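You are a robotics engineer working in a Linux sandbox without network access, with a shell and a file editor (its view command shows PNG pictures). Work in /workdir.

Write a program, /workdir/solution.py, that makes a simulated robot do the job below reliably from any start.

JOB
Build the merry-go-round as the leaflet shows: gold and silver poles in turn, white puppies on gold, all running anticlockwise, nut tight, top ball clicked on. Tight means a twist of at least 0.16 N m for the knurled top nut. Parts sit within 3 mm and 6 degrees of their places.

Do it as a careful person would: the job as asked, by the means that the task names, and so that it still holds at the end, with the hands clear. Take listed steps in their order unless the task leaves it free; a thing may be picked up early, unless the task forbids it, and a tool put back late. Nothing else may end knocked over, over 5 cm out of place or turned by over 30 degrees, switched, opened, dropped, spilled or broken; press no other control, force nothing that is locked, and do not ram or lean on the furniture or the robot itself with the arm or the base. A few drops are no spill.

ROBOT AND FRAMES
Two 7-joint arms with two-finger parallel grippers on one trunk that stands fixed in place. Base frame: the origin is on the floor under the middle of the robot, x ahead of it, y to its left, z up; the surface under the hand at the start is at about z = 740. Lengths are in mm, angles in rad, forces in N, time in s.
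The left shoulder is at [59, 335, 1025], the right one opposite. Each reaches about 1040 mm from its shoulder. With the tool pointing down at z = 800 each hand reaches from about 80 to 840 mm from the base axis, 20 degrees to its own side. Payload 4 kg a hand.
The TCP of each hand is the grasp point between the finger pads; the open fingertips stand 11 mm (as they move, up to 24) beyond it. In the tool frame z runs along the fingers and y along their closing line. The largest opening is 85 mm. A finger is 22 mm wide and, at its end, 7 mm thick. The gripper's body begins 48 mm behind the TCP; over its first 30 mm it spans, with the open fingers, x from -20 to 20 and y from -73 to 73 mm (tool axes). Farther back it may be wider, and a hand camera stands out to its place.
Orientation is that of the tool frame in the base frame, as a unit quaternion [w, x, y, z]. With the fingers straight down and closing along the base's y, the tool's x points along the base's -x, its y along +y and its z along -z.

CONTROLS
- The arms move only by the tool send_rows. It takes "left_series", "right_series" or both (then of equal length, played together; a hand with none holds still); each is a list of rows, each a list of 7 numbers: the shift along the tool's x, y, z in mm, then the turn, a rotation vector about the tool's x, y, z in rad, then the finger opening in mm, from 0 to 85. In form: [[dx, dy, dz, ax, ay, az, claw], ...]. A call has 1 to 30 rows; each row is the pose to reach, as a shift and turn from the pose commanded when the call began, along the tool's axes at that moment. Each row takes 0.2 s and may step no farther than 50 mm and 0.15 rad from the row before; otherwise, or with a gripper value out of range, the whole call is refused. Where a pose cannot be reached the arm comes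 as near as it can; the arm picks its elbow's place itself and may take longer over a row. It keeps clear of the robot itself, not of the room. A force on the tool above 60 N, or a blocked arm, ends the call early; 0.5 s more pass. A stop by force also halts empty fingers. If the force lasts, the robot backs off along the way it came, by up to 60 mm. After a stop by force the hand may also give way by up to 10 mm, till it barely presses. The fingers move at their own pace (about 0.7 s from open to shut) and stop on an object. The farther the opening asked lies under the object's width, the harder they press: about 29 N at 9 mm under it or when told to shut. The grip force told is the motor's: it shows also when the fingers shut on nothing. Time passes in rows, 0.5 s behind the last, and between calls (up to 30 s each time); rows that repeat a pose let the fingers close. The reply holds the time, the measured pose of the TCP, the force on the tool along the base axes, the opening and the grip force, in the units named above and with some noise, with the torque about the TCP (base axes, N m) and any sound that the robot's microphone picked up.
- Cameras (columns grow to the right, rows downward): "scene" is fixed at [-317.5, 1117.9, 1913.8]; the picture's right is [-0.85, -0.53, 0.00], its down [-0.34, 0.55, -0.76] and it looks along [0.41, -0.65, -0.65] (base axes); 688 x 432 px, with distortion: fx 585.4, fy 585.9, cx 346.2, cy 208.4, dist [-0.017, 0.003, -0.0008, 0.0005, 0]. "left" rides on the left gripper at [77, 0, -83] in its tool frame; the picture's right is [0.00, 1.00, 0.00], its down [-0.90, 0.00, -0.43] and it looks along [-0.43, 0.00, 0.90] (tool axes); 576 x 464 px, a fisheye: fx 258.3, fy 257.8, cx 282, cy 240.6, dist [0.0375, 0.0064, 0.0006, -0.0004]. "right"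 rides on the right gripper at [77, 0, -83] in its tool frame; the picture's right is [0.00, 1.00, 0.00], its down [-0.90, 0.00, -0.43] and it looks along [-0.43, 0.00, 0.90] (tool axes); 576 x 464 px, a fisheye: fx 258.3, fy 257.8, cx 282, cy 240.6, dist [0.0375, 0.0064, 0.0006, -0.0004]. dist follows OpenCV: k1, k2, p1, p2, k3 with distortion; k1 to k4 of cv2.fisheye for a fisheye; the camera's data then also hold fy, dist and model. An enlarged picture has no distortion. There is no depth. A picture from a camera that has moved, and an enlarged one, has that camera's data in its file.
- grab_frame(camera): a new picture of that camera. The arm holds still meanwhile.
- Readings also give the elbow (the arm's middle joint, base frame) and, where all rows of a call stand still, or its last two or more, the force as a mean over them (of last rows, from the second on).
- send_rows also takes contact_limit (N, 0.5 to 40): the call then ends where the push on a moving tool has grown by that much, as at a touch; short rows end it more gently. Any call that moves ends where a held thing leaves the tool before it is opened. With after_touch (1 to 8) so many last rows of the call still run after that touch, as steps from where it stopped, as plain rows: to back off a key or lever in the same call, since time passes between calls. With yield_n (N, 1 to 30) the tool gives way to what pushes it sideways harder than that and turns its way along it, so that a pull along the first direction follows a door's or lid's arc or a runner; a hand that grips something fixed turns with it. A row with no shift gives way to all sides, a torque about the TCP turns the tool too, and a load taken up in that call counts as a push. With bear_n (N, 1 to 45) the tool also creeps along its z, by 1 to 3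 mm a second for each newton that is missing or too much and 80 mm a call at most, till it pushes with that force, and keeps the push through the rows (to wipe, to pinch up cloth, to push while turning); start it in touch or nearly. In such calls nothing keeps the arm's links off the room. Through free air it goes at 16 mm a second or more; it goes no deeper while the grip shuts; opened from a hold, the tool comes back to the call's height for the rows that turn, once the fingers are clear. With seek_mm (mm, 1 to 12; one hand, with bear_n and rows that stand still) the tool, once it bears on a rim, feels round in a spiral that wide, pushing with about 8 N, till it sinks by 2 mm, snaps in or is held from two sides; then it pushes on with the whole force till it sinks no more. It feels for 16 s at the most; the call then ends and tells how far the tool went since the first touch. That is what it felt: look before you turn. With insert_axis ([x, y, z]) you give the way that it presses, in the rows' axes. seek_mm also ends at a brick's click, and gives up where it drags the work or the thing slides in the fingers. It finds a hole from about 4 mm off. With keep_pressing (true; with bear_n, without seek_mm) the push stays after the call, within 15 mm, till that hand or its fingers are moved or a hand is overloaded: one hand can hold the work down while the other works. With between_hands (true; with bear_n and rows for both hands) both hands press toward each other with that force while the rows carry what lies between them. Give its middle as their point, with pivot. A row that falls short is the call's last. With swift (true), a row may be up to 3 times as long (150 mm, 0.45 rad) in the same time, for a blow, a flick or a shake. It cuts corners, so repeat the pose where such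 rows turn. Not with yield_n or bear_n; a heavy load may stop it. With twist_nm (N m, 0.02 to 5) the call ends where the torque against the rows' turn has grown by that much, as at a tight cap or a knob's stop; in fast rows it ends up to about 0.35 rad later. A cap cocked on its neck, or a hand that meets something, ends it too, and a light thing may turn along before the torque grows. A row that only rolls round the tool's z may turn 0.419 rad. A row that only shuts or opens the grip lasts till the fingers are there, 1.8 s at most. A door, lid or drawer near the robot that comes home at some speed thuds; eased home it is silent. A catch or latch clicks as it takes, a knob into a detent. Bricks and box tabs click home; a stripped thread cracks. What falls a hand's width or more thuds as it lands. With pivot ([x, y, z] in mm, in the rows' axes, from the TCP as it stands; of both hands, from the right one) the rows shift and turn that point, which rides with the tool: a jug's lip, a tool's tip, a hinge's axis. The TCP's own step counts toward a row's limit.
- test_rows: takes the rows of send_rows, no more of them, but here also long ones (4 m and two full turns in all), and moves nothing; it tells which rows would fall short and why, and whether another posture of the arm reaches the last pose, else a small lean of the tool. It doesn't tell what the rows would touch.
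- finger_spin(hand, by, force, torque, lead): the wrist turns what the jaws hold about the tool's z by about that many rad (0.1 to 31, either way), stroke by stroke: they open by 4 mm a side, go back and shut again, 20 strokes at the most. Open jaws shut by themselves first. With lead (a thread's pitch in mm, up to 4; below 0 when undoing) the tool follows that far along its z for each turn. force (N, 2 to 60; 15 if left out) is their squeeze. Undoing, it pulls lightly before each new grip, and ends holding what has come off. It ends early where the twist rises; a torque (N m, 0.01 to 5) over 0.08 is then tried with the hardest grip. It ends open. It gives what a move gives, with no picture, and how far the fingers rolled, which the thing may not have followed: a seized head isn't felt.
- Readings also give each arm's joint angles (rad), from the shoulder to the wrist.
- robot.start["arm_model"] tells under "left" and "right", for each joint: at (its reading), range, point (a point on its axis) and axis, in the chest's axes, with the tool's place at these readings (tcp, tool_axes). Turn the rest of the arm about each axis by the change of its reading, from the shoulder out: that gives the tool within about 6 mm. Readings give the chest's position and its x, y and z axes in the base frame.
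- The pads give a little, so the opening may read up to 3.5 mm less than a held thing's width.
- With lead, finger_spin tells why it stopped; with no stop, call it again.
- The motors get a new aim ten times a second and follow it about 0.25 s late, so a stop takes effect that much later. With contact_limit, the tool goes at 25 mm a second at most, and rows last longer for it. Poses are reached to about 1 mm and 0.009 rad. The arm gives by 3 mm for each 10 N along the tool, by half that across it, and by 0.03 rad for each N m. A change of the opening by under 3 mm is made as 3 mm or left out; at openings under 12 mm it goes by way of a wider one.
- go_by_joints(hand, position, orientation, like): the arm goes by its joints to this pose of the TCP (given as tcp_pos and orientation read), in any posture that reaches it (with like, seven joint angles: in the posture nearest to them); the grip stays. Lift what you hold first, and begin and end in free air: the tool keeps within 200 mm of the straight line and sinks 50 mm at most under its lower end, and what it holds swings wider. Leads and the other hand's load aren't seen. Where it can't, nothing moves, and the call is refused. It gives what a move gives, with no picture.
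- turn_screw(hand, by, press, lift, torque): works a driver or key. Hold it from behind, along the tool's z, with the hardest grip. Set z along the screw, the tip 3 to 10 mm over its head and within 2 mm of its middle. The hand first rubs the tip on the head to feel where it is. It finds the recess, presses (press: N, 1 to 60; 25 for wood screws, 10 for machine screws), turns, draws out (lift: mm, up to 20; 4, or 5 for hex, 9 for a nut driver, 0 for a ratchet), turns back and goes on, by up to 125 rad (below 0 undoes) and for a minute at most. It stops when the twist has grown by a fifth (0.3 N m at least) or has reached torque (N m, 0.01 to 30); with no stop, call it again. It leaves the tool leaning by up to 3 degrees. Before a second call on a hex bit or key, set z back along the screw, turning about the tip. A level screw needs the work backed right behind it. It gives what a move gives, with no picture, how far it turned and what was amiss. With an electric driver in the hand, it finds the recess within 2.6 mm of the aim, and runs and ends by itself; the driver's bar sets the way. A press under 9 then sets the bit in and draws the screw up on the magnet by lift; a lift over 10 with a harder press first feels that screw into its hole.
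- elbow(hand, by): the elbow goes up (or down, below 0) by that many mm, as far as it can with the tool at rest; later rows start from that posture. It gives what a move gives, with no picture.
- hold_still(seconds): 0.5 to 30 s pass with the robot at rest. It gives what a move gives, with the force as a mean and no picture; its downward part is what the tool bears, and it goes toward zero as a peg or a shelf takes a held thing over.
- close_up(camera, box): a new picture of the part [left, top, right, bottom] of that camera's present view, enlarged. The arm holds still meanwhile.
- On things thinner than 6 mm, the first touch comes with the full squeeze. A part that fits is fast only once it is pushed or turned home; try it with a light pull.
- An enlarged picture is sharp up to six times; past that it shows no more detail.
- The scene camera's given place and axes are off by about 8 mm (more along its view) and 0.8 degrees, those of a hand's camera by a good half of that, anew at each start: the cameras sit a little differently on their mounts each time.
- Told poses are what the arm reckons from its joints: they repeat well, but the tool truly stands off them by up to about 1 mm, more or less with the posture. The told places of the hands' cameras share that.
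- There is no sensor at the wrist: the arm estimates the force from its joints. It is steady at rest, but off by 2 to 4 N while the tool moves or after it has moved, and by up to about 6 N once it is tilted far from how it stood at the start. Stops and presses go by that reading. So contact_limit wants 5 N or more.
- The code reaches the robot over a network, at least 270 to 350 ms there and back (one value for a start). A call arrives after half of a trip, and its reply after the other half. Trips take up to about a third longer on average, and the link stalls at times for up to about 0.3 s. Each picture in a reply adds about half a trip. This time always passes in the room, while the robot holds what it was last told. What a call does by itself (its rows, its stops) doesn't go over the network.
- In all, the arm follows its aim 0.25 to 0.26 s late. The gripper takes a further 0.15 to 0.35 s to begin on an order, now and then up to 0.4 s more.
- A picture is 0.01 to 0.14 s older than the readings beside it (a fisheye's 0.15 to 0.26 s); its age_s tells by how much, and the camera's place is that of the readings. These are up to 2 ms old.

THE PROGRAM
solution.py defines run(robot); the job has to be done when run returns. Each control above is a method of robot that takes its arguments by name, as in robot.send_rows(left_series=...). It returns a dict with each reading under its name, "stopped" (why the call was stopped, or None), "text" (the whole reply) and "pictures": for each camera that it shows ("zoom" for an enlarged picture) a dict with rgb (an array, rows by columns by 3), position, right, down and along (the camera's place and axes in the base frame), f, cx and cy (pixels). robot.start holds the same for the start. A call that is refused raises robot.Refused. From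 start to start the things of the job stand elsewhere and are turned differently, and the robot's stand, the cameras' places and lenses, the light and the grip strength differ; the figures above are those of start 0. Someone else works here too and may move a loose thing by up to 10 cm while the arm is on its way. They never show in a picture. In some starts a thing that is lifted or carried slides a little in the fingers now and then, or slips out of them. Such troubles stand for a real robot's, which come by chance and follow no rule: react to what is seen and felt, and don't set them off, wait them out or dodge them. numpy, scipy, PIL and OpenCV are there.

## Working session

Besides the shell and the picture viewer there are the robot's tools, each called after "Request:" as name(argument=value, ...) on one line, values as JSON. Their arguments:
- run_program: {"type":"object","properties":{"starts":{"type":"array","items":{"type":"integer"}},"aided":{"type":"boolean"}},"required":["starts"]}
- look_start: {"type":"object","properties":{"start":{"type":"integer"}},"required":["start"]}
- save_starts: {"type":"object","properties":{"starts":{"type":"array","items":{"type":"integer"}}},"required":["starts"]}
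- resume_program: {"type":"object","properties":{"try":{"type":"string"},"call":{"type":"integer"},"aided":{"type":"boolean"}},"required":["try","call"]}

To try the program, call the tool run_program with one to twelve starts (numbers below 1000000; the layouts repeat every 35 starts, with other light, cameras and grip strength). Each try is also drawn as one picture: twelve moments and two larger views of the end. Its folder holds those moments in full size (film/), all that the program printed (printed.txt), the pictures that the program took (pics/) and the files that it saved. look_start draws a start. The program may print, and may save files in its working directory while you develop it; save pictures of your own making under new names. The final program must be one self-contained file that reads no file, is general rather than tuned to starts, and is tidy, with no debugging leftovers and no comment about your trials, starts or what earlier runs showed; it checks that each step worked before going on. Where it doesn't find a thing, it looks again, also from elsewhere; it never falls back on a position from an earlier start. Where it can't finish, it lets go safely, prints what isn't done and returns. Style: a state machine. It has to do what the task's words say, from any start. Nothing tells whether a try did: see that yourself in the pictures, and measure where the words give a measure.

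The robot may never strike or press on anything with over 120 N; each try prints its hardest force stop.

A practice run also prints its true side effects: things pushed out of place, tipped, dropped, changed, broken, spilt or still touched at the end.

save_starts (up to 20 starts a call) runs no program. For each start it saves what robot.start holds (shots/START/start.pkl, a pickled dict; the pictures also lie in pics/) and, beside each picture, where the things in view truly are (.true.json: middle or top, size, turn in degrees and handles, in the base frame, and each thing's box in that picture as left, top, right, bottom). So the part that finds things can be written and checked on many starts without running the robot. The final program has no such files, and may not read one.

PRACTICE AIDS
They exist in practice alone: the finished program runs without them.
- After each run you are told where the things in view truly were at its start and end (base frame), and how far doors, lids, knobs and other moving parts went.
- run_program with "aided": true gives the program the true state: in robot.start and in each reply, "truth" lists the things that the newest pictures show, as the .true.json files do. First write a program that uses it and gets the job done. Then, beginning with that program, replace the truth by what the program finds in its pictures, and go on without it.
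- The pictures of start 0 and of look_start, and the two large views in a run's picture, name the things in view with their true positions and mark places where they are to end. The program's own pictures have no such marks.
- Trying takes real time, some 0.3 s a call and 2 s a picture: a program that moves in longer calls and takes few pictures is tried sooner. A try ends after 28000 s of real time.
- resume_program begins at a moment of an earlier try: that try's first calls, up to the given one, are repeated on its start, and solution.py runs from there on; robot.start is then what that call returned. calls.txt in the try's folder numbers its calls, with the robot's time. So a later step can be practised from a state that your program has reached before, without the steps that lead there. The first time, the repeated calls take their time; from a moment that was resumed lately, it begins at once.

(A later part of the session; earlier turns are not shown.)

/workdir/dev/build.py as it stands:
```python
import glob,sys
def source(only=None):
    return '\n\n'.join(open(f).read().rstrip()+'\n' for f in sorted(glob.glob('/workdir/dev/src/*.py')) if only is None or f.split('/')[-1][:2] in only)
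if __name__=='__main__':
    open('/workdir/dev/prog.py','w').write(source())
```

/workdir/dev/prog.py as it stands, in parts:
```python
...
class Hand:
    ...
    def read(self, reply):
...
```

```bash
cd /workdir/dev; cat src/00_header.py src/50_hand.py
```

```text
"""Builds the puppy merry-go-round as its leaflet shows.

Every part has a geometric model. The hand cameras find the parts by colour and then measure them by
fitting the models' edges to close pictures. Grips, views and paths are chosen by testing a model of
the gripper against those of the things. The class Job at the end is the state machine.
"""
import contextlib
import functools
import itertools
from collections import Counter, namedtuple

import cv2
import numpy as np
from scipy.spatial import KDTree
from scipy.spatial.transform import Rotation
# ---------------------------------------------------------------- hands

SWING_ROOM, ABOVE_ALL = 22.0, 1165.0


class Stuck(Exception):
    """A step could not be carried out as planned."""


class Unseen(Stuck):
    """There is no place from which the camera would see a thing well."""


class Scene:
    """What is known of the things on the table. `slack` is how much of the usual distance to them may be given up."""

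    def __init__(self):
        self.things, self.hands, self.table, self.snapped, self.slack = [], [], None, False, 0.0

    def solids(self, but=()):
        return [(thing.shape, thing.T) for thing in self.things if thing.T is not None and thing not in but]

    def riders(self, carrier):
        return [thing for thing in self.things if thing.rides_on(carrier)]

    def within_reach(self, point):
        return any(np.linalg.norm((point - hand.arm.shoulder)[:2]) < 740 for hand in self.hands)

    def inside_table(self, point):
        return cv2.pointPolygonTest(self.table, (float(point[0]), float(point[1])), True)

    def floor(self, points, but=()):
        """The height at which a thing would come to lie under each of these points."""
        decks = [thing.T[2, 3] + thing.kind.deck(*np.moveaxis(carry(inverse(thing.T), points)[..., :2], -1, 0))
                 for thing in self.things if thing.kind.deck and thing.T is not None and thing not in but]
        return np.max([np.full(points.shape[:-1], TABLE), *decks], axis=0)

    def floors(self, place, reach, but):
        """The heights that the floor has within this reach of the place."""
        heights = self.floor(place + reach * np.array([0 * X, X, -X, Y, -Y]), but)
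        return [height for k, height in enumerate(heights) if (np.abs(heights[:k] - height) > 6).all()]

    def spare_places(self, part):
        """Places on the table that are free for the part, the roomiest and handiest first, left and right in turn."""
        taken = np.concatenate([carry(T, shape.skin[::5, 0]) for shape, T in self.solids([part])])[:, :2]
        size, merits = part.shape.radius, []
        for place in (np.array([x, y, TABLE]) for x in range(240, 700, 20) for y in range(-560, 561, 20)):
            room = min(np.linalg.norm(taken - place[:2], axis=1).min() - size, 2 * self.inside_table(place) - 1.5 * size)
            if room > 10:
                merits.append((min(room, 90) - 0.1 * np.hypot(place[0] - 430, abs(place[1]) - 200), place))
        places = [place for _, place in sorted(merits, key=lambda entry: -entry[0])]
        while places:
            yield places[0]
            rest = [place for place in places if np.linalg.norm(place - places[0]) > 70]
            places = sorted(rest, key=lambda place: (place[1] > 0) == (places[0][1] > 0))

    def clearance(self, points, margins, but=()):
        """The least distance of the points from the table and the things, beyond their margins."""
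        least = (points[:, 2] - TABLE - margins).min()
        low, high = points.min(0), points.max(0)
        for shape, T in self.solids(but):
            middle = carry(T, shape.middle)
            if np.linalg.norm(middle - np.clip(middle, low, high)) < shape.radius + 30:
                local = carry(inverse(T), points)
                near = (np.abs(local - shape.middle) < shape.half + 30 + margins[:, None]).all(1)
                if near.any():
                    least = min(least, (shape.distance(local[near]) - margins[near]).min())
        return min(least, 30)

    def gap(self, shape, T, but):
        """How far a shape with this pose is from touching anything; below zero if it would cut into something."""
        return self.clearance(carry(T, shape.skin[:, 0]), np.zeros(len(shape.skin)), but)


def between(start, end, share):
    swing = rotvec(start[:3, :3].T @ end[:3, :3])
    return pose(start[:3, 3] + share * (end[:3, 3] - start[:3, 3]), start[:3, :3] @ turn(swing, share))


def steps_between(start, end, length, angle):
    return max(1, int(np.ceil(max(np.linalg.norm(end[:3, 3] - start[:3, 3]) / length,
                                  np.linalg.norm(rotvec(start[:3, :3].T @ end[:3, :3])) / angle))))


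def raised(T, level):
    return shifted(T, Z * max(0.0, level - T[2, 3]))


class Hand:
    """One arm with its gripper and camera. It holds `load`, whose pose in the tool frame is `grip`."""

    def __init__(self, robot, side, scene):
        self.robot, self.side, self.scene = robot, side, scene
        start = robot.start
        self.arm = Arm(start['arm_model'][side], pose(start['chest position'], orthonormal(np.transpose(start['chest axes']))))
        self.fisheye = start['pictures'][side]
        self.green = table_colour(self.fisheye['rgb'])
        self.lens, self.claw, self.load, self.grip, self.held_width = LENS, 85.0, None, None, 0.0
        self.lost, self.dice = False, np.random.default_rng(0)
        self.read(start)

    def read(self, reply):
        w, x, y, z = reply[self.side + '_orientation']
        self.T = pose(reply[self.side + '_tcp_pos'], Rotation.from_quat([x, y, z, w]).as_matrix())
        self.angles = np.array(reply[self.side + '_joint angles'])
        self.width, self.force = reply[self.side + '_width'], np.array(reply[self.side + '_contact_force'])
        self.scene.snapped |= 'snap' in str(reply.get('heard'))
        if self.load and (self.width < self.held_width - 2.5 or 'left the tool' in (reply['stopped'] or '')):
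            self.lost = True
            raise Stuck(f'the {self.unload().kind.name} slipped out of the fingers')
        return reply

    def unload(self):
        """Takes note that the load is no longer held, and gives it."""
        part, self.load = self.load, None
        part.put(self.T @ self.grip)
        return part

    def row(self, T):
        step = inverse(self.T) @ T
        return [*step[:3, 3].tolist(), *rotvec(step[:3, :3]).tolist(), float(self.claw)]

    def send(self, rows, **options):
        return self.read(self.robot.send_rows(**{self.side + '_series': rows}, **options))

    def glide(self, goal, step=45.0, settle=2, **options):
        """Moves the tool straight to the goal; tells why it stopped short, if it did."""
        while True:
            count = steps_between(self.T, goal, step, 0.14)
            rows = [self.row(between(self.T, goal, k / count)) for k in range(1, count + 1)]
            last = count + settle <= 30
            stopped = self.send(rows + rows[-1:] * settle if last else rows[:25], **options)['stopped']
            if stopped or last:
                return stopped

    def set_claw(self, opening):
        self.claw = float(np.clip(opening, 0, 85))
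        self.send([self.row(self.T)] * 2)

    def open_by(self, gap):
        self.set_claw(max(self.width, 6) + gap)

    def press_home(self):
        """Pushes down ever harder, till what is under the fingers snaps in."""
        rest, top = self.force[2], self.T[2, 3]
        while not self.scene.snapped and self.force[2] - rest < 48 and top - self.T[2, 3] < 14:
            self.send([self.row(shifted(self.T, -1.5 * Z))] * 2)

    def draw(self, shift):
        """Bears down lightly on what is under the fingers and takes it along by a level shift."""
        shares = np.r_[np.zeros(8), np.linspace(0.05, 1, 20)]
        self.send([self.row(shifted(self.T, share * shift)) for share in shares], bear_n=6, insert_axis=(-self.T[2, :3]).tolist())

    def reaches(self, poses):
        return 'short' not in self.robot.test_rows(**{self.side + '_series': [self.row(T) for T in poses]})['text']

    def bodies(self, T):
        held = [(self.load.shape, T @ self.grip)] if self.load else []
        return [(gripper(round(min(self.width, 85))), T)] + held

    def surface(self, T):
        return np.concatenate([carry(place, shape.skin[::3, 0]) for shape, place in self.bodies(T)])

    def apart(self, points):
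        """How far the points are from the other arm."""
        other = next(hand for hand in self.scene.hands if hand is not self)
        corners = [other.arm.shoulder - 250 * Z, *other.arm.forward(other.angles)[1], other.T[:3, 3]]
        limbs = np.concatenate([np.linspace(start, end, 6) for start, end in itertools.pairwise(corners)])
        return np.linalg.norm(points[::10, None] - limbs, axis=2).min() - 110

    def room(self, T, joints=None):
        """How far the hand, its load and its forearm would be from everything else."""
        points = self.surface(T)
        margins = np.zeros(len(points))
        if joints is not None:
            points = np.concatenate([points, np.linspace(joints[1], joints[2], 12)])
            margins = np.concatenate([margins, np.full(12, 48.0)])
        return min(self.apart(points), self.scene.clearance(points, margins))

    def line_room(self, start, end):
        count = steps_between(start, end, 12, 0.1)
        return min(self.room(between(start, end, k / count)) for k in range(1, count + 1))

    def can_hold(self, T, then):
        """Whether the arm can take this pose well apart from the other arm, and as well as the poses that it is to go on to."""
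        limit = MARGINAL if self.arm.posture(then)[1] < MARGINAL else np.inf
        return self.arm.posture([T, *then])[1] < limit and self.apart(self.surface(T)) > SWING_ROOM

    def swing_is_free(self, first, last):
        count = int(np.abs(last - first).max() / 0.06) + 2
        path = [self.arm.forward(angles) for angles in np.linspace(first, last, count)]
        places = np.array([T[:3, 3] for T, _ in path])
        if (np.linalg.norm(places - np.linspace(places[0], places[-1], count), axis=1).max() > 170
                or places[:, 2].min() < min(places[0, 2], places[-1, 2]) - 40):
            return False
        return all(self.room(T, joints) > SWING_ROOM for T, joints in path)

    def swing(self, goal, angles, splits=2):
        """Goes by the joints to the goal; in halves, if the robot finds no way at one go."""
        x, y, z, w = Rotation.from_matrix(goal[:3, :3]).as_quat().tolist()
        try:
            self.read(self.robot.go_by_joints(hand=self.side, position=goal[:3, 3].tolist(), orientation=[w, x, y, z],
                                              like=angles.tolist()))
        except self.robot.Refused:
            if not splits:
                raise Stuck(f'the {self.side} arm finds no way') from None
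            halfway = (self.angles + angles) / 2
            self.swing(self.arm.forward(halfway)[0], halfway, splits - 1)
            self.swing(goal, angles, splits - 1)

    def unflip(self):
        """Leaves a posture with the wrist bent backward; only rows take the wrist through its straight position."""
        bends = [np.r_[self.angles[:4], 0, bend, self.angles[6]] for bend in np.linspace(-0.4, 0.6, 11)]
        self.swing(self.arm.forward(bends[0])[0], bends[0])
        self.send([self.row(self.arm.forward(angles)[0]) for angles in bends])
        if self.angles[5] < 0:
            raise Stuck(f'the {self.side} wrist stays bent backward')

    def rise(self, least, step, room=9):
        """Goes straight up by this much or more, till the hand and its load have this room."""
        height = least
        while height < 230 and self.room(shifted(self.T, Z * height)) < room:
            height += 10
        while height > 10 and self.can_hold(self.T, [self.T]) and not self.can_hold(shifted(self.T, Z * height), [self.T]):
            height -= 10
        if self.glide(shifted(self.T, Z * height), step):
            raise Stuck(f'the {self.side} hand is caught')

    def gates(self, T, then=()):
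        """For ever higher levels, a pose over T up to there that the arm can get to from T in a straight line.

        Where the arm is too short for that or the other one is in the way, the pose is drawn in toward the shoulder.
        """
        least, gate = min(2, self.room(T) - 1), T
        inward = unit((self.arm.shoulder - T[:3, 3]) * [1, 1, 0])
        for level in np.arange(780, 1240, 30):
            for back in (0, 40, 90, 160) if level > T[2, 3] else ():
                higher = shifted(raised(T, level), back * inward)
                if self.can_hold(higher, [T, *then]):
                    if self.line_room(T if back else gate, higher) > least:
                        gate = higher
                    break
            yield gate

    def route(self, first, last, detours):
        """Postures that lead freely from the first to the last, straight or by way of one more; or None."""
        if self.swing_is_free(first, last):
            return [last]
        steepest = max(-0.5, *(self.arm.forward(angles)[0][2, 2] + 0.1 for angles in (first, last)))
        for spread in np.linspace(0.1, 0.5, detours):
            via = (first + last) / 2 + spread * self.dice.normal(size=7) * [1, 1, 0.6, 1, 0.6, 1, 0]
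            T, joints = self.arm.forward(via)
            if ((via > self.arm.low + 0.15) & (via < self.arm.high - 0.15)).all() and T[2, 2] < steepest and joints[1, 2] > 1080:
                if self.room(T, joints) > 28 and self.swing_is_free(first, via) and self.swing_is_free(via, last):
                    return [via, last]
        return None

    def travel(self, goal, then=()):
        """Takes the tool through free air to the goal, in a posture from which it can go on to `then`.

        It takes the lowest free way; far above all things, the choice of the way may be left to the robot.
        """
        angles, strain = self.arm.posture([goal, *then], self.angles)
        if not np.isfinite(strain):
            raise Stuck(f'the {self.side} arm does not reach there')
        margin = min(10, self.room(self.T) - 1, self.room(goal) - 1)
        if (np.abs(angles - self.angles).max() < 0.8 and self.line_room(self.T, goal) > margin
                and self.reaches([goal, *then])):
            return self.arrive(goal)
        tried = None
        for detours in (0, 25):
            for start, end in zip(self.gates(self.T), self.gates(goal, then)):
                if tried == (start[2, 3], end[2, 3]) or min(self.room(start), self.room(end)) < SWING_ROOM:
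                    continue
                tried = start[2, 3], end[2, 3]
                last = self.arm.posture([end, goal, *then], self.angles)[0]
                if not self.route(self.arm.nearest(start, self.angles), last, detours):
                    continue
                if start[2, 3] > self.T[2, 3]:
                    self.glide(start, settle=0)
                route = self.route(self.angles, last, 4 * detours)
                if route:
                    for via in route[:-1]:
                        self.swing(self.arm.forward(via)[0], via)
                    self.swing(end, last)
                    return self.arrive(goal)
        if min(start[2, 3], end[2, 3]) < ABOVE_ALL:
            raise Stuck(f'the {self.side} arm has no free way')
        self.glide(start, settle=0)
        if self.angles[5] < 0:
            self.unflip()
            return self.travel(goal, then)
        self.swing(end, self.arm.posture([end, goal, *then], self.angles)[0], 0)
        return self.arrive(goal)

    def arrive(self, goal):
        stopped = self.glide(goal)
        if stopped or np.linalg.norm(self.T[:3, 3] - goal[:3, 3]) > 7:
            raise Stuck(f'the {self.side} arm did not arrive: {stopped}')

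    def survey(self):
        return View(self.robot.grab_frame(camera=self.side)['pictures'][self.side], self)

    def look(self, point, radius):
        """An enlarged picture of the ball of this radius round the point."""
        local = carry(inverse(self.T @ self.lens), point)
        size = np.array(self.fisheye['rgb'].shape[1::-1])
        half = np.clip(self.fisheye['f'] * radius / np.linalg.norm(local), 48, 200)
        middle = np.clip(pixels(self.fisheye, local), half, size - half)
        box = np.round([*(middle - half), *(middle + half)]).astype(int).tolist()
        return View(self.robot.close_up(camera=self.side, box=box)['pictures']['zoom'], self)
```

```bash
cd /workdir/dev; sed -n 1,400p src/70_job.py
```

```text
# ---------------------------------------------------------------- the job

Step = namedtuple('Step', 'state part carrier seat entry grips', defaults=[0.0, None])
PATIENCE, PITCH = 9, 1.25
FEELERS = [0 * X] + [radius * flat(angle) for radius, count in ((2.4, 6), (4.6, 12)) for angle in np.arange(count) * 2 * np.pi / count]
TWISTS = [(16, 0.25)] * 3 + [(4, 0.25)] + [(6, 0.19)] * 2
LOOKOUTS = [(np.pi, 0.35, [(520, 390), (520, 130), (270, 130), (270, 390)]),
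            (2.2, 0.2, [(560, 270), (420, 520), (400, 270), (420, 0), (220, 260)]),
            (4.1, 0.2, [(540, 450), (540, 60), (330, -30), (330, 230), (260, 480)])]


class Job:
    """The state machine. Each state is a method that returns the next state.

    survey -> calibrate -> take_stock -> next_step, which starts one of these until it comes to finish:
        choose -> aim -> inspect -> grasp -> insert -> release -> check -> done   (to build a part in)
        review <-> straighten, then done                                          (before the canopy)
        screw -> check -> done                                                    (the nut)
        look_under, which may call for unscrew and take_off and a new review      (before the ball)
    The top ball goes from release to click, and then to check. A part that is hemmed in goes from choose to drag.
    A state that gets stuck leads to recover -> search, and in the end to give_up.
    """

    def __init__(self, robot):
        self.robot, self.scene = robot, Scene()
        self.scene.hands = self.hands = [Hand(robot, side, self.scene) for side in ('left', 'right')]
        self.leaflet, self.pole_tray, self.puppy_tray, self.base, self.turntable, self.canopy = self.large = [
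            Thing(kind) for kind in (LEAFLET, POLE_TRAY, PUPPY_TRAY, BASE, TURNTABLE, CANOPY)]
        ring, drum, spacer, ball, nut, bead = self.small = [Thing(kind) for kind in (RING, DRUM, SPACER, BALL, NUT, BEAD)]
        self.poles = [Thing(kind) for kind in (GOLD_POLE, SILVER_POLE) * 3]
        self.puppies = [Thing(kind) for kind in (WHITE_PUPPY, BROWN_PUPPY) * 3]
        self.scene.things = self.large + self.small + self.poles + self.puppies

        def on_rod(part, height, state=self.choose):
            return Step(state, part, self.base, pose(height * Z), ROD_TOP - height)

        poles = [Step(self.choose, pole, self.turntable, socket, 14) for pole, socket in zip(self.poles, SOCKETS)]
        puppies = [Step(self.choose, puppy, pole, pose((collar - 7) * Z, turn(Z, np.pi / 2)), POLE_TOP - collar)
                   for puppy, pole, collar in zip(self.puppies, self.poles, (46, 27) * 3)]
        top = [on_rod(self.turntable, 33, self.review), on_rod(self.canopy, 128), on_rod(bead, 176), on_rod(nut, 201),
               on_rod(nut, 192.5, self.screw), on_rod(self.turntable, 33, self.look_under)]
        self.steps = [on_rod(ring, 24), on_rod(self.turntable, 33), on_rod(drum, 60), on_rod(spacer, 104),
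                      *poles, *puppies[::2], *puppies[1::2], *top, on_rod(ball, 205)]
        self.rework = [on_rod(nut, 201, self.unscrew), *[step._replace(state=self.take_off) for step in top[3:0:-1]], *top]
        self.hand, self.uncalibrated, self.views, self.crooked = self.hands[0], list(self.hands), [], []
        self.pick = self.place = self.origin = self.leaning = self.inspected = None
        self.setbacks = self.passes = self.rounds = self.reworks = 0

    @property
    def step(self):
        return self.steps[0]

    @property
    def part(self):
        return self.step.part

    @property
    def seat(self):
        return self.step.carrier.T @ self.step.seat if self.step.carrier else self.step.seat

    @property
    def face(self):
        """The topmost wide part of the merry-go-round."""
        return [thing for thing in (self.base, self.turntable, self.canopy) if thing.rides_on(self.base)][-1]

    @property
    def demand(self):
        """The quality that a fit must have; it is eased as long as a step keeps failing."""
        return max(FAIR, GOOD - 0.04 * self.setbacks)

    def run(self):
        state = self.survey
        while state:
            state = self.enter(state)

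    def enter(self, state):
        try:
            return state()
        except (Stuck, self.robot.Refused) as trouble:
            print(f'{state.__name__}: {trouble}')
            if state in (self.give_up, self.finish):
                return None
            self.setbacks += 1
            return self.recover if self.setbacks < PATIENCE + 2 else self.give_up

    # -- helpers

    def park(self, hand):
        """Takes a hand to its own side; with a load it stays low."""
        if hand.arm.side * hand.T[1, 3] < 380 or (hand.T[2, 3] < 980 and not hand.load):
            places, R = ([(450, 460, z) for z in range(850, 1050, 30)], hand.T[:3, :3]) if hand.load else ([WAITING], tool_axes(0))
            for x, y, z in places:
                poses = [pose([x, hand.arm.side * y, z], turn(Z, yaw) @ R) for yaw in np.arange(24) * np.pi / 12]
                postures = [hand.arm.posture([T], hand.angles) for T in poses]
                best = poses[np.argmin([np.abs(angles - hand.angles).max() + 0.3 * effort for angles, effort in postures])]
                if hand.room(best) > SWING_ROOM:
                    break
            hand.travel(best)

    def nearest_hand(self, thing):
        return max(self.hands, key=lambda hand: hand.arm.side * thing.T[1, 3])

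    def use(self, hand):
        """Makes this the working hand, with the other one out of its way."""
        self.park(self.hands[hand is self.hands[0]])
        self.hand = hand

    def look_round(self):
        """Pictures of the table from high above, taken by the empty hands, each time from other places."""
        yaw, tilt, places = LOOKOUTS[self.rounds % len(LOOKOUTS)]
        self.rounds, self.views = self.rounds + 1, []
        free = [hand for hand in self.hands if not hand.load]
        for hand in free:
            self.use(hand)
            for x, y in places + [(480, -90), (300, -110)] * (len(free) == 1):
                T = pose([x, hand.arm.side * y, 1085], tool_axes(yaw, tilt))
                if hand.arm.posture([T])[1] < MARGINAL and hand.room(T) > SWING_ROOM:
                    with contextlib.suppress(Stuck):
                        hand.travel(T)
                    self.views.append(hand.survey())

    def two_views(self, shape, T, focus, radius, tool, but, tilts=(0, -0.4)):
        """Close pictures from two sides, taken with the tool turned as it will work if that can be."""
        hand = self.hand
        yaw = heading(tool[:3, 1]) - np.pi / 2
        swings = np.roll([0, 0.8, -0.8, 1.6, -1.6, 2.4, -2.4, np.pi], -(self.setbacks // 2))
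        turned = [turn(Z, swing) @ tool[:3, :3] for swing in swings if hand.load]
        for R in [tool[:3, :3]] * (self.setbacks < 2) + turned + [tool_axes(yaw + swing, tilt) for swing in swings for tilt in tilts]:
            poses = plan_views(hand, shape, T, focus, radius, R, but)
            if poses:
                views = []
                for at in poses:
                    hand.travel(at, [tool] if hand.arm.posture([at, tool])[1] < MARGINAL else [])
                    views.append(hand.look(carry(T, focus), radius))
                return views
        raise Unseen('there is no clear view')

    def views_of(self, part, tool):
        """Close pictures of a part, wider ones if it was missed; if it seems to be hidden, of its place all the same."""
        sight = part.shape, part.T, part.shape.middle, part.shape.radius + (35 if part.misses else 10), tool
        with contextlib.suppress(Unseen):
            return self.two_views(*sight, [part])
        return self.two_views(*sight, self.scene.things)

    @staticmethod
    def missed(thing):
        thing.misses.append(thing.middle)
        return Stuck(f'the {thing.kind.name} is not where it was')

    # -- getting to know the table

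    def survey(self):
        for hand in self.hands:
            hand.glide(raised(hand.T, 1085), settle=0)
        self.look_round()
        self.scene.table = table_outline(self.views)
        for thing in self.large:
            level = TABLE if thing in self.large[:4] else None
            side = {self.pole_tray: -1, self.puppy_tray: 1}.get(thing, 0)
            found = [T for likeness, T in sightings(self.views, thing, self.scene, [thing], level) if likeness > 0.1 and side * T[1, 3] >= 0]
            if found:
                thing.put(found[0])
        for thing in self.large:
            if thing.T is None:
                raise Stuck(f'the {thing.kind.name} is not to be seen')
        return self.calibrate

    def calibrate(self):
        """Finds how a camera truly sits on its hand, from pictures of the base from all round."""
        hand, base = self.uncalibrated[-1], self.base
        self.use(hand)
        point, poses = base.middle, []
        sights = itertools.cycle([(0.3, 300, -0.35, -0.1), (-0.25, 330, 0.35, -0.5), (0.0, 390, 0, 0.1), (0.45, 310, 0.3, 0.0)])
        for yaw in np.arange(8) * np.pi / 4 + 0.3 * self.setbacks:
            for tilt, *sight in itertools.islice(sights, 4):
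                T = viewpoint(point, tool_axes(yaw, tilt), *sight)
                angles, effort = hand.arm.posture([T])
                if effort < 2.5 and T[2, 3] > 900 and hand.room(T) > 29:
                    poses.append((angles[6], T))
                    break
        views = []
        for _, T in sorted(poses, key=lambda entry: entry[0]):
            hand.travel(T)
            views.append(hand.look(point, base.shape.radius + 16))
        T, quality = calibrate(views, base.shape, pose([*point[:2], TABLE]), self.scene.solids([base]))
        if quality < self.demand - 0.05:
            hand.lens = LENS
            raise Stuck(f'the {hand.side} camera could not be calibrated')
        base.put(T)
        self.uncalibrated.pop()
        return self.calibrate if self.uncalibrated else self.take_stock

    def take_stock(self):
        for thing in self.large:
            near = best_views(self.views, thing.middle, 5)
            thing.put(fit(near, thing.shape, thing.T, [5, 5, 2, 0.002, 0.002, 0.05], self.scene.solids([thing]), 8).T)
        for tray, holders, parts in ((self.pole_tray, POLE_HOLDERS, self.poles), (self.puppy_tray, CRADLES, self.puppies)):
            for part, holder in zip(parts, holders):
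                part.put(tray.T @ holder, tray)
        self.sort_by_colour()
        find(self.views, self.small, self.scene)
        self.setbacks = 0
        return self.next_step

    def sort_by_colour(self):
        """Tells gold from silver and white from brown among the parts that wait on their trays."""
        for tray, parts in ((self.pole_tray, self.poles), (self.puppy_tray, self.puppies)):
            waiting = [part for part in parts[::2] + parts[1::2] if part.carrier is tray]
            seen = [(best_views(self.views, part.middle, 3), part.T) for part in waiting]
            if all(views for views, _ in seen):
                seen.sort(key=lambda entry: -scan(entry[0], parts[0].shape, [entry[1]], 3, 1, self.scene.solids(parts))[0])
                for part, (_, T) in zip(waiting, seen):
                    part.shift_to(T)

    # -- building a part in

    def next_step(self):
        if self.steps and not self.step.carrier:
            self.steps.pop(0)
        return self.step.state if self.steps else self.finish

    def plan(self, hands, step):
        def placing(hand, style, grip):
            seat = step.carrier.T @ step.seat if step.carrier else step.seat
            place = plan_place(hand, step.part, style.width, grip, seat, step.entry)
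            return place.cost if place else np.inf
        return plan_pick(hands, step.part, step.grips or step.part.grips, placing)

    def asides(self, part, rests):
        """Steps that set a part down at free places of the table in some of these rest poses."""
        for place in itertools.islice(self.scene.spare_places(part), 6):
            for k in (thin_out(len(rests), 6)[:5] + self.passes) % len(rests):
                yield Step(self.choose, part, None, shifted(rests[k], place - [*carry(rests[k], part.shape.middle)[:2], 0]))

    def feasible(self, steps, grips=None):
        return next((step for step in (step._replace(grips=grips) for step in steps) if self.plan(self.hands, step)), None)

    def relay(self, grips):
        """A step that sets the part down with one of these grips, best so that it can go to its seat from there; or None."""
        part = self.part
        if not plan_pick(self.hands, part, grips):
            return None
        for rests in part.kind.stances[::-1 if part in self.poles else 1]:
            helpful = []
            for aside in self.asides(part, rests):
                with part.supposed(aside.seat):
                    if onward := self.plan(self.hands, self.step):
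                        helpful.append((onward.cost + 0.05 * len(helpful), aside))
            if aside := self.feasible((aside for _, aside in sorted(helpful, key=lambda entry: entry[0])), grips):
                return aside
        as_it_lies = [[shifted(spin @ standing(part.shape, part.T[:3, :3]), lift * Z) for spin in spins(12)] for lift in (0, 8)]
        half_righted = [rests for rests in part.kind.stances if part in self.puppies and rests[0][2, 2] > part.T[2, 2] + 0.5]
        return self.feasible((aside for rests in (*half_righted, part.like_rests, *as_it_lies) for aside in self.asides(part, rests)), grips)

    def making_room(self):
        """A step that takes away one of the neighbours that hem the part in, to its own seat if it may go first; or None."""
        part = self.part
        peers = self.poles if part in self.poles else [puppy for puppy in self.puppies if puppy.kind is part.kind]
        near = [other for other in self.scene.things if other is not part and other.kind.grips and other.T is not None
                and not other.rides_on(self.base) and np.linalg.norm(other.middle - part.middle) < other.shape.radius + 90]
        near.sort(key=lambda other: (other in peers, -other.shape.radius, -np.linalg.norm(other.middle - part.middle)))
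        for other in obstacles(self.hands, part, near)[::-1]:
            own = [step for step in self.steps if step.part is other and other in peers]
            rests = other.kind.stances[-1] if other in self.poles else other.like_rests
            if step := self.feasible(itertools.chain(own, self.asides(other, rests))):
                return step
        return None

    def choose(self):
        """Plans how the part gets to its seat: straight, or else by way of a free place on the table."""
        part = self.part
        if part.T is None:
            raise Stuck(f'the {part.kind.name} is not to be seen')
        self.passes += 1
        if self.passes > 2 * PATIENCE:
            return self.give_up
        sure = self.inspected is not None and np.allclose(self.inspected, part.middle)
        self.scene.slack = min(0.4 * (self.passes - 1 + sure), 0.8)
        self.pick = self.plan(self.hands, self.step)
        first = not self.pick and (self.relay(part.grips) or (sure and (self.making_room() or self.relay(any_grips(self.scene, part)))))
        if first:
            self.steps = [first] + [step for step in self.steps if not first.carrier or step.part is not first.part]
            self.pick = self.plan(self.hands, first)
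        if sure and not self.pick:
            return self.drag
        in_the_way = np.linalg.norm(self.part.middle - carry(self.seat, self.part.shape.middle)) < 20
        return self.aim if self.pick and not in_the_way else self.inspect

    def drag(self):
        """Draws a part that cannot be gripped into the open."""
        part, self.inspected = self.part, None
        plan = part.shape.radius < 60 and plan_drag(self.hands, part)
        if not plan:
            part.misses.append(part.middle)
            raise Stuck(f'the {part.kind.name} cannot be gripped')
        hand, tool, shift = plan
        self.use(hand)
        hand.claw = 0
        hand.travel(shifted(tool, 40 * Z), [tool, shifted(tool, shift)])
        self.descend(shifted(tool, 3 * Z))
        hand.draw(shift)
        part.put(shifted(part.T, (hand.T - tool)[:3, 3] * [1, 1, 0]))
        hand.rise(40, 10)
        return self.next_step

    def aim(self):
        """Measures where the part is to go."""
        self.use(self.pick.hand)
        hand, step, carrier = self.hand, self.step, self.step.carrier
        grip = hand.grip if hand.load else self.pick.grip
        place = plan_place(hand, self.part, self.pick.style.width, grip, self.seat, step.entry)
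        tool = shifted(place.seat @ inverse(grip), Z * (step.entry + HOVER)) if place else hand.T
        if carrier is self.base:
            self.measure_rod(self.two_views(ROD_TIP, carrier.T, (ROD_TOP - 10) * Z, 26, tool, [carrier]))
        elif carrier is self.turntable:
            self.measure_turntable(self.two_views(carrier.shape, carrier.T, step.seat[:3, 3] + 10 * Z, 35, tool, [carrier]))
        elif carrier:
            views = self.views_of(carrier, tool)
            self.measure_turntable(views)
            self.leaning, quality = self.on_turntable(views, carrier)
            if quality < self.demand:
                raise Stuck(f'the {carrier.kind.name} does not stand in its socket')
        return self.insert if hand.load else self.inspect

    def measure_rod(self, views):
        starts = [shifted(self.base.T, Z * (TABLE + off - self.base.T[2, 3])) for off in (0, -1.2, 1.2)]
        T, quality = best_of(located(views, ROD_TIP, [start], 5, [2, 2, 0.3, 0.001, 0.001, 0.001], self.scene.solids([self.base])) for start in starts)
        if quality < self.demand - 0.1:
            raise self.missed(self.base)
        self.base.put(T)
        self.base.misses.clear()

    def measure_turntable(self, views):
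        table = self.turntable
        T, quality = located(views, table.shape, [table.T @ skew for skew in skews(28, 2)], 2, [1.5, 1.5, 1.5, 0.01, 0.01, 0.05],
                             self.scene.solids([table]))
        if quality < self.demand - 0.1:
            raise self.missed(table)
        swing = angle_between(T[:3, 0], table.T[:3, 0])
        table.shift_to(T)
        if swing > 0.26:
            raise self.missed(table)
        table.misses.clear()

    def on_turntable(self, views, part, rise=2):
        """The fit of a built-in pole or puppy, which may lean and turn within the play of the socket."""
        pole = part if part in self.poles else part.carrier
        offset = inverse(pole.T) @ part.T
        starts = [T @ offset for T in leanings(pole.T)] + [part.T @ skew for skew in skews(12, 4) if part is not pole]
        return located(views, part.shape, starts, 0, [0.4, 0.4, rise, 0.04, 0.04, 0.003 if part is pole else 0.06],
                       self.scene.solids([part]), pivot=carry(inverse(offset), 5 * Z))

    def inspect(self):
        """Measures where the part lies; this may also show a grip where none was found before."""
        part = self.part
        self.use(self.pick.hand if self.pick else self.nearest_hand(part))
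        T, quality = measured(self.views_of(part, self.pick.tool if self.pick else pose(part.middle, tool_axes(0))), part, self.scene)
        if quality < self.demand:
            part.put(T if quality > FAIR else part.T, None if part.rides_on(self.base) else part.carrier)
            raise self.missed(part)
        part.shift_to(self.squared(T) if part in self.poles else T)
        part.misses.clear()
        self.inspected = part.middle
        if self.step.carrier and self.is_seated(T):
            return self.click if part.kind is BALL else self.done
        self.pick = self.pick and self.plan([self.hand], self.step)
        return self.grasp if self.pick else self.next_step

    def squared(self, T):
        """A pole's pose; in a holder of the tray it is turned as the holder is, so that the grip cannot wedge it there."""
        if all(np.linalg.norm((self.pole_tray.T @ holder - T)[:3, 3]) > 8 for holder in POLE_HOLDERS) or T[2, 2] < 0.98:
            return T
        return T @ pose(R=turn(Z, wrap(heading(self.pole_tray.T[:3, 0]) - heading(T[:3, 0]), np.pi / 2)))

    def grasp(self):
        hand, part, (_, style, flip, _, tool, opening, _) = self.hand, self.part, self.pick
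        hand.claw = opening
        hand.travel(shifted(tool, Z * approach_height(part)), [tool])
        view = hand.look(part.middle, min(part.shape.radius + 8, 70))
        if fit([view], part.shape, part.T, [0.3, 0.3, 0.3, 0.002, 0.002, 0.005], self.scene.solids([part]), 1.2).quality < self.demand - 0.05:
            raise Stuck(f'the {part.kind.name} does not lie as it was measured')
        part.fumbles.append(tool)
        self.descend(tool)
        hand.set_claw(0)
        if not -4.5 < hand.width - style.width < 2.5:
            raise Stuck(f'the fingers closed to {hand.width} mm on the {part.kind.name}')
        part.fumbles.clear()
        error = inverse(hand.T) @ tool
        hand.grip = pose(error[:3, 3] * [1, 0, 1], turn(Y, rotvec(error[:3, :3])[1])) @ inverse(tool) @ part.T @ flip
        hand.load, hand.held_width = part, hand.width
        self.origin, self.scene.snapped = (part.T, part.carrier), False
        part.put(None)
        hand.rise(40, 10)
        return self.insert

    def descend(self, tool):
        if self.hand.glide(shifted(tool, 4 * Z), 12, 0, contact_limit=8) or self.hand.glide(tool, 2, 2, contact_limit=8):
            raise Stuck('the fingers met something')

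    def check_grip(self):
```

```bash
cd /workdir/dev; sed -n 400,760p src/70_job.py
```

```text
    def check_grip(self):
        """Measures how the part lies in the fingers, and gives the picture that shows it."""
        hand, part, style = self.hand, self.part, self.pick.style
        middle = part.shape.middle if part.shape.radius < 60 else style.point
        view = hand.look(carry(hand.T @ hand.grip, middle) - 6 * Z, min(part.shape.radius + 10, 60))
        view.screens = [(gripper(round(hand.width - 1.5)), view.tool)]
        T, quality = in_fingers(view, part.shape, hand.grip, style.point, self.scene.solids())
        if quality > 0.35:
            hand.grip = inverse(view.tool) @ T
        elif self.step.carrier:
            raise Stuck(f'the {part.kind.name} is not seen in the fingers')
        view.screens = hand.bodies(view.tool)
        return view

    def tool_at(self, height):
        """The tool pose that holds the part at this height over its seat."""
        return shifted(self.place.seat @ inverse(self.hand.grip), height * Z)

    def lower(self, goal, step, limit):
        """Lowers the tool to the goal, or till it is blocked; tells how far above the goal it is then."""
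        hand = self.hand
        while True:
            before = hand.T[2, 3]
            if not hand.glide(goal, step, 2, contact_limit=limit) or before - hand.T[2, 3] < 1.5:
                return hand.T[2, 3] - goal[2, 3]

    def engage(self, aside):
        """Brings peg and hole together, which is expected so far beside the seat; where they butt, it feels round."""
        hand, entry = self.hand, self.step.entry
        depth = min(6, entry - 0.7)
        for offset in FEELERS[:19 if self.setbacks else 7]:
            hand.glide(shifted(self.tool_at(entry + 2.5), aside + offset), 3, 0)
            short = self.lower(shifted(self.tool_at(entry - depth), aside + offset), 1.5, 6)
            if short < 2.5:
                hand.grip = inverse(hand.T) @ shifted(hand.T @ hand.grip, -offset)
                if aside.any():
                    hand.glide(self.tool_at(entry - 7), 1)
                return
            hand.glide(shifted(hand.T, 5 * Z), 3, 0)
            if short > depth + 2:
                break
        raise Stuck(f'the {self.part.kind.name} does not go on')

    def slide_home(self, height):
        """Lowers the part to this height over its seat; where it catches on the way, it is eased a little aside."""
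        goal, step = self.tool_at(height), self.step
        for offset in FEELERS[1:8] if step.carrier else [0 * X]:
            short = self.lower(goal, 6 if step.carrier else 1.5, 9)
            if short < (15 if not step.carrier else 7 if step.entry > 20 else 3.5):
                return
            self.hand.glide(shifted(goal, 0.4 * offset + min(short + 4, max(short, step.entry - 4)) * Z), 2, 0)
        raise Stuck(f'the {self.part.kind.name} sticks')

    def stands(self, view, carrier, target, T):
        """Whether the carrier is still where it was measured, by the close view or else by a wide one."""
        doubt, scene = [1, 1, 1, 0.005, 0.005, 0.01], self.scene
        quality = (fit([view], target, T, doubt, scene.solids([carrier])).quality
                   or fit([self.hand.survey()], self.face.shape, self.face.T, doubt, scene.solids([self.face])).quality)
        return not 0 < quality < 0.35

    def insert(self):
        hand, (_, part, carrier, _, entry, _) = self.hand, self.step
        self.place = plan_place(hand, part, self.pick.style.width, hand.grip, self.seat, entry)
        if not self.place:
            return self.set_down
        aside = np.zeros(3)
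        if carrier:
            target, T = ROD_TIP if carrier is self.base else carrier.shape, self.leaning if carrier in self.poles else carrier.T
            aside[:2] = (carry(T, POLE_TOP * Z) - carry(carrier.T, POLE_TOP * Z))[:2]
        hand.travel(shifted(self.tool_at(entry + HOVER), aside), [self.tool_at(0)])
        view = self.check_grip()
        if carrier and not self.stands(view, carrier, target, T):
            raise self.missed(carrier)
        if not hand.reaches([self.tool_at(entry), self.tool_at(0)]):
            raise Stuck('the arm cannot go down to the seat')
        if carrier:
            self.engage(aside)
        else:
            hand.glide(self.tool_at(4), 3, 0, contact_limit=8)
        self.slide_home(1.8 if carrier and (carrier is not self.base or part.kind is BALL) else 0.3)
        return self.release

    def release(self):
        hand, step = self.hand, self.step
        hand.unload()
        hand.set_claw(self.place.opening)
        step.part.put(self.place.seat, step.carrier)
        hand.glide(shifted(hand.T, Z * max(step.entry + HOVER, 35)), 20)
        return self.next_step if not step.carrier else self.click if step.part.kind is BALL else self.check

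    def is_seated(self, T):
        """Whether the part is in its seat when it has this pose."""
        kind, seat = self.part.kind, self.seat
        off = carry(T, kind.shape.middle) - carry(seat, kind.shape.middle)
        errors = [inverse(seat @ spin) @ T @ flip for spin in kind.seatings for flip in kind.flips]
        return (np.linalg.norm(off[:2]) < 7 and abs(off[2]) < 3.5
                and any(error[2, 2] > np.cos(0.14) and error[0, 0] > np.cos(0.3) for error in errors))

    def sits(self, views):
        """Whether the pictures show the part in its seat."""
        part = self.part
        if part.carrier is self.base:
            T, quality = located(views, part.shape, [part.T], 0, [0.6, 0.6, 5, 0.01, 0.01, 0.05], self.scene.solids([part]))
        else:
            T, quality = self.on_turntable(views, part, 5)
        return quality > self.demand - 0.1 and self.is_seated(T)

    def check(self):
        hand, part = self.hand, self.part
        if not (self.sits([hand.look(part.middle, part.shape.radius + 8)]) or self.sits(self.views_of(part, hand.T))):
            if self.step.state == self.choose:
                part.put(part.T)
            raise Stuck(f'the {part.kind.name} is not in its place')
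        return self.done

    def done(self):
        """Takes the part as built in. A pole gets its socket's axes, from which its puppy takes the way it runs."""
        part, seat = self.part, self.seat
        part.put(pose(seat[:3, 3], turn(Z, heading(part.T[:3, 0]))) if part is self.turntable else seat, self.step.carrier)
        return self.advance()

    def advance(self):
        self.steps.pop(0)
        self.setbacks = self.passes = 0
        return self.next_step

    # -- setting right and fastening what is built in

    def review(self):
        """Before the canopy covers them, looks for poles and puppies that stand askew within their play."""
        table, self.crooked = self.turntable, []
        self.passes += 1
        self.use(self.nearest_hand(table))
        above = pose(table.middle + 100 * Z, tool_axes(np.pi + 1.2 * (self.passes - 1)))
        views = self.two_views(table.shape, table.T, 60 * Z, 95, above, self.scene.riders(self.base))
        self.measure_turntable(views)
        for part in self.poles + self.puppies:
            T, quality = self.on_turntable(views, part)
            if quality < self.demand - 0.1:
                T, quality = self.on_turntable(self.views_of(part, self.hand.T), part)
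            if quality < self.demand - 0.1:
                raise Stuck(f'a {part.kind.name} is not seen in its place')
            if part in self.poles and angle_between(T[:3, 2], Z) > 0.03:
                self.crooked.append((part, T, POLE_TIP_GRIPS))
            elif part in self.puppies and twist(T, part.T) > 0.055:
                self.crooked.append((part, T, PUPPY_GRIPS))
        return self.straighten if self.crooked and self.passes <= 5 else self.advance()

    def straighten(self):
        """Takes a part as it stands, moves it to where it should stand and lets go."""
        part, T, grips = self.crooked.pop()
        pick = plan_pick(self.hands, part, grips)
        if pick:
            self.use(pick.hand)
            hand, tool = self.hand, between(pick.tool, T @ inverse(part.T) @ pick.tool, 0.7)
            hand.claw = pick.opening
            hand.travel(shifted(tool, Z * approach_height(part)), [tool])
            self.descend(tool)
            hand.set_claw(0)
            hand.glide(pick.tool, 1)
            hand.set_claw(pick.opening)
            hand.rise(40, 15)
        return self.straighten if self.crooked else self.review

    def come_to(self, grips, shut=False):
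        """Measures the part that sits on the top of the rod and brings the fingers to it."""
        part = self.part
        pick = plan_pick(self.hands, part, grips)
        if not pick:
            raise Stuck(f'the {part.kind.name} is out of reach')
        self.use(pick.hand)
        views = self.views_of(part, pick.tool)
        T, quality = best_of(located(views, part.shape, [shifted(part.T, -sunk * Z)], 4, [2, 2, 3, 0.01, 0.01, 0.001],
                                     self.scene.solids([part])) for sunk in (0, 4, 8))
        if quality < self.demand:
            raise self.missed(self.base)
        shift = carry(T, part.shape.middle) - part.middle
        self.base.put(shifted(self.base.T, shift * [1, 1, 0]))
        self.base.misses.clear()
        part.shift_to(shifted(part.T, shift * Z))
        tool, self.hand.claw = shifted(pick.tool, shift), 0 if shut else pick.opening
        self.hand.travel(shifted(tool, 25 * Z), [tool])
        self.descend(tool)

    def screw(self):
        """Turns the nut till the twist rises well over what counts as tight."""
        self.come_to(NUT.grips[:1])
        hand = self.hand
        for by, torque in TWISTS:
            stopped = hand.read(self.robot.finger_spin(hand=hand.side, by=by, lead=PITCH, torque=torque))['stopped']
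            if stopped:
                break
        hand.claw = hand.width
        hand.rise(35, 20)
        if 'torque asked' not in (stopped or ''):
            raise Stuck(f'the nut is not tight: {stopped}')
        self.part.put(self.seat, self.base)
        return self.check

    def is_askew(self, puppy):
        """Whether pictures from the side show a puppy under the canopy to be near the end of what is allowed."""
        pole, inward = puppy.carrier, heading(self.base.middle - puppy.middle)
        self.use(self.nearest_hand(puppy))
        try:
            views = self.two_views(puppy.shape, puppy.T, carry(inverse(puppy.T), pole.middle - 8 * Z), 52,
                                   pose(puppy.middle, tool_axes(inward, -0.6)), [puppy], (-0.6, -0.4))
            self.measure_turntable(views)
        except Stuck as trouble:
            print(f'a {puppy.kind.name} could not be looked at again: {trouble}')
            return False
        T, quality = self.on_turntable(views, puppy)
        return quality > self.demand - 0.1 and (twist(T, puppy.T) > 0.09 or angle_between(T[:3, 2], Z) > 0.045)

    def look_under(self):
        """Work on the rod may jolt a pole or puppy askew; then the top comes off again to set that right."""
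        if not any(self.is_askew(puppy) for puppy in sorted(self.puppies, key=lambda puppy: -self.hand.arm.side * puppy.middle[1])):
            return self.advance()
        self.reworks += 1
        if self.reworks > 3:
            print('Not done: a puppy still stands askew')
        else:
            self.steps[1:1] = self.rework
        return self.advance()

    def unscrew(self):
        """Undoes the nut till it lies loose on the end of the rod."""
        self.come_to(NUT.grips[:1])
        hand = self.hand
        for _ in range(5):
            stopped = hand.read(self.robot.finger_spin(hand=hand.side, by=-16, lead=-PITCH, torque=0.6))['stopped']
            if stopped:
                break
        hand.open_by(12)
        hand.rise(35, 20)
        self.part.put(self.seat, self.base)
        if stopped and 'come off' not in stopped and 'on nothing' not in stopped:
            raise Stuck(f'the nut does not come off: {stopped}')
        return self.check

    def take_off(self):
        """Sets a part that is on the rod aside."""
        if np.linalg.norm((self.part.middle - self.base.middle)[:2]) > 20:
            return self.advance()
        aside = self.feasible(self.asides(self.part, UPRIGHT))
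        if not aside:
            raise Stuck(f'there is no room for the {self.part.kind.name}')
        self.steps.insert(0, aside)
        return self.choose

    def click(self):
        """Presses on the ball with the shut fingertips till it is heard to snap in."""
        self.part.put(self.seat, self.base)
        if not self.scene.snapped:
            self.come_to(PRESS_ON_BALL, shut=True)
            self.hand.press_home()
            self.hand.rise(50, 10)
        if not self.scene.snapped:
            raise Stuck('the ball does not click')
        self.part.put(self.seat, self.base)
        return self.check

    def finish(self):
        for hand in self.hands:
            self.park(hand)

    # -- trouble

    def recover(self):
        hand, part = self.hand, self.part
        if not hand.load and hand.claw == 0:
            hand.open_by(8)
        if hand.room(hand.T) < SWING_ROOM:
            hand.rise(20, 10, SWING_ROOM + 2)
        if self.setbacks >= PATIENCE:
            return self.give_up
        if self.uncalibrated:
            return self.survey
        if hand.load:
            return self.aim if self.setbacks % 2 and not (self.base.misses or self.turntable.misses) else self.search
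        if hand.lost:
            hand.lost = False
            for T, carrier in (self.origin, (self.seat, None)):
                if np.linalg.norm((part.middle - carry(T, part.shape.middle))[:2]) < 12:
                    part.put(T, carrier)
                    return self.next_step
            part.put(resting(part.shape, UPRIGHT, part.middle, self.scene.floors(part.middle, 0, [part]))[0])
            return self.search
        amiss = part.T is None or any(thing.misses for thing in self.scene.things)
        return self.search if amiss or self.setbacks % 2 == 0 else self.next_step

    def search(self):
        """Looks over the table for whatever is no longer where it was."""
        scene = self.scene
        self.look_round()
        self.find_base()
        if self.face is self.turntable:
            self.count_sockets()
        loose = [thing for thing in scene.things if not thing.rides_on(self.base) and all(thing is not hand.load for hand in self.hands)]
        for thing in self.large:
            if thing in loose and (thing.misses or presence(self.views, thing, scene) < 0.25):
                find(self.views, [thing], scene, TABLE if thing in self.large[:3] else None)
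        muddled = any(len(thing.misses) > 1 for thing in self.small)
        find(self.views, [thing for thing in loose if thing not in self.large and (
            thing.misses or (muddled and thing in self.small) or presence(self.views, thing, scene) < 0.25)], scene)
        self.sort_by_colour()
        return self.aim if self.pick and self.pick.hand.load else self.next_step

    def find_base(self):
        """Finds the base by the topmost wide part that it carries."""
        face = self.face
        base, before, carrier = self.base.T, face.T, face.carrier
        if self.base.misses or face.misses or presence(self.views, face, self.scene) < 0.25:
            find(self.views, [face], self.scene, before[2, 3])
            after = face.T
            swing = wrap(heading(after[:3, 0]) - heading(before[:3, 0]), np.pi / 3) * (face is self.turntable)
            face.put(before, carrier)
            self.base.put(pose([*after[:2, 3], base[2, 3]], turn(Z, swing) @ base[:3, :3]))

    def count_sockets(self):
        """The turntable looks the same after a sixth of a turn; what stands on it tells which socket is which."""
        table = self.turntable
        riders, merits = [part for part in self.poles + self.puppies if part.rides_on(table)], []
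        poses = [table.T @ spin for spin in spins(6)]
        for T in poses:
            with table.supposed(T):
                merits.append(sum(presence(self.views, part, self.scene) for part in riders))
        if max(merits) > 1.15 * merits[0] + 0.05:
            table.shift_to(poses[np.argmax(merits)])

    def set_down(self):
        """Puts a part that cannot be built in as it is held on a free place of the table."""
        hand, part = self.hand, self.part
        held = hand.T @ hand.grip
        rest = max(part.kind.rests, key=lambda rest: rest[2, :3] @ held[2, :3] + 0.01 * np.trace(rest[:3, :3].T @ held[:3, :3]))
        for aside in self.asides(part, [rest]):
            if plan_place(hand, part, self.pick.style.width, hand.grip, aside.seat, 0.0):
                self.steps[:not self.step.carrier] = [aside]
                return self.insert
        raise Stuck(f'there is no room for the {part.kind.name}')

    def give_up(self):
        print('Not done:', ', '.join(f'{step.part.kind.name} ({step.state.__name__})' for step in self.steps if step.carrier))
        for hand in self.hands:
            if hand.load:
                hand.glide(shifted(hand.T, Z * (TABLE - hand.T[2, 3])), 6, 0, contact_limit=7)
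                hand.unload()
                hand.open_by(10)
                hand.rise(60, 15)
        return self.finish


def run(robot):
    Job(robot).run()
```

```bash
cd /workdir/dev; python3 build.py; cp prog.py ../solution.py; cp prog.py solution_v10.py; rm -rf src_v10; cp -r src src_v10; python3 -c "import ast;ast.parse(open('../solution.py').read())"; wc ../solution.py
```

```text
  2462  15446 126964 ../solution.py
```

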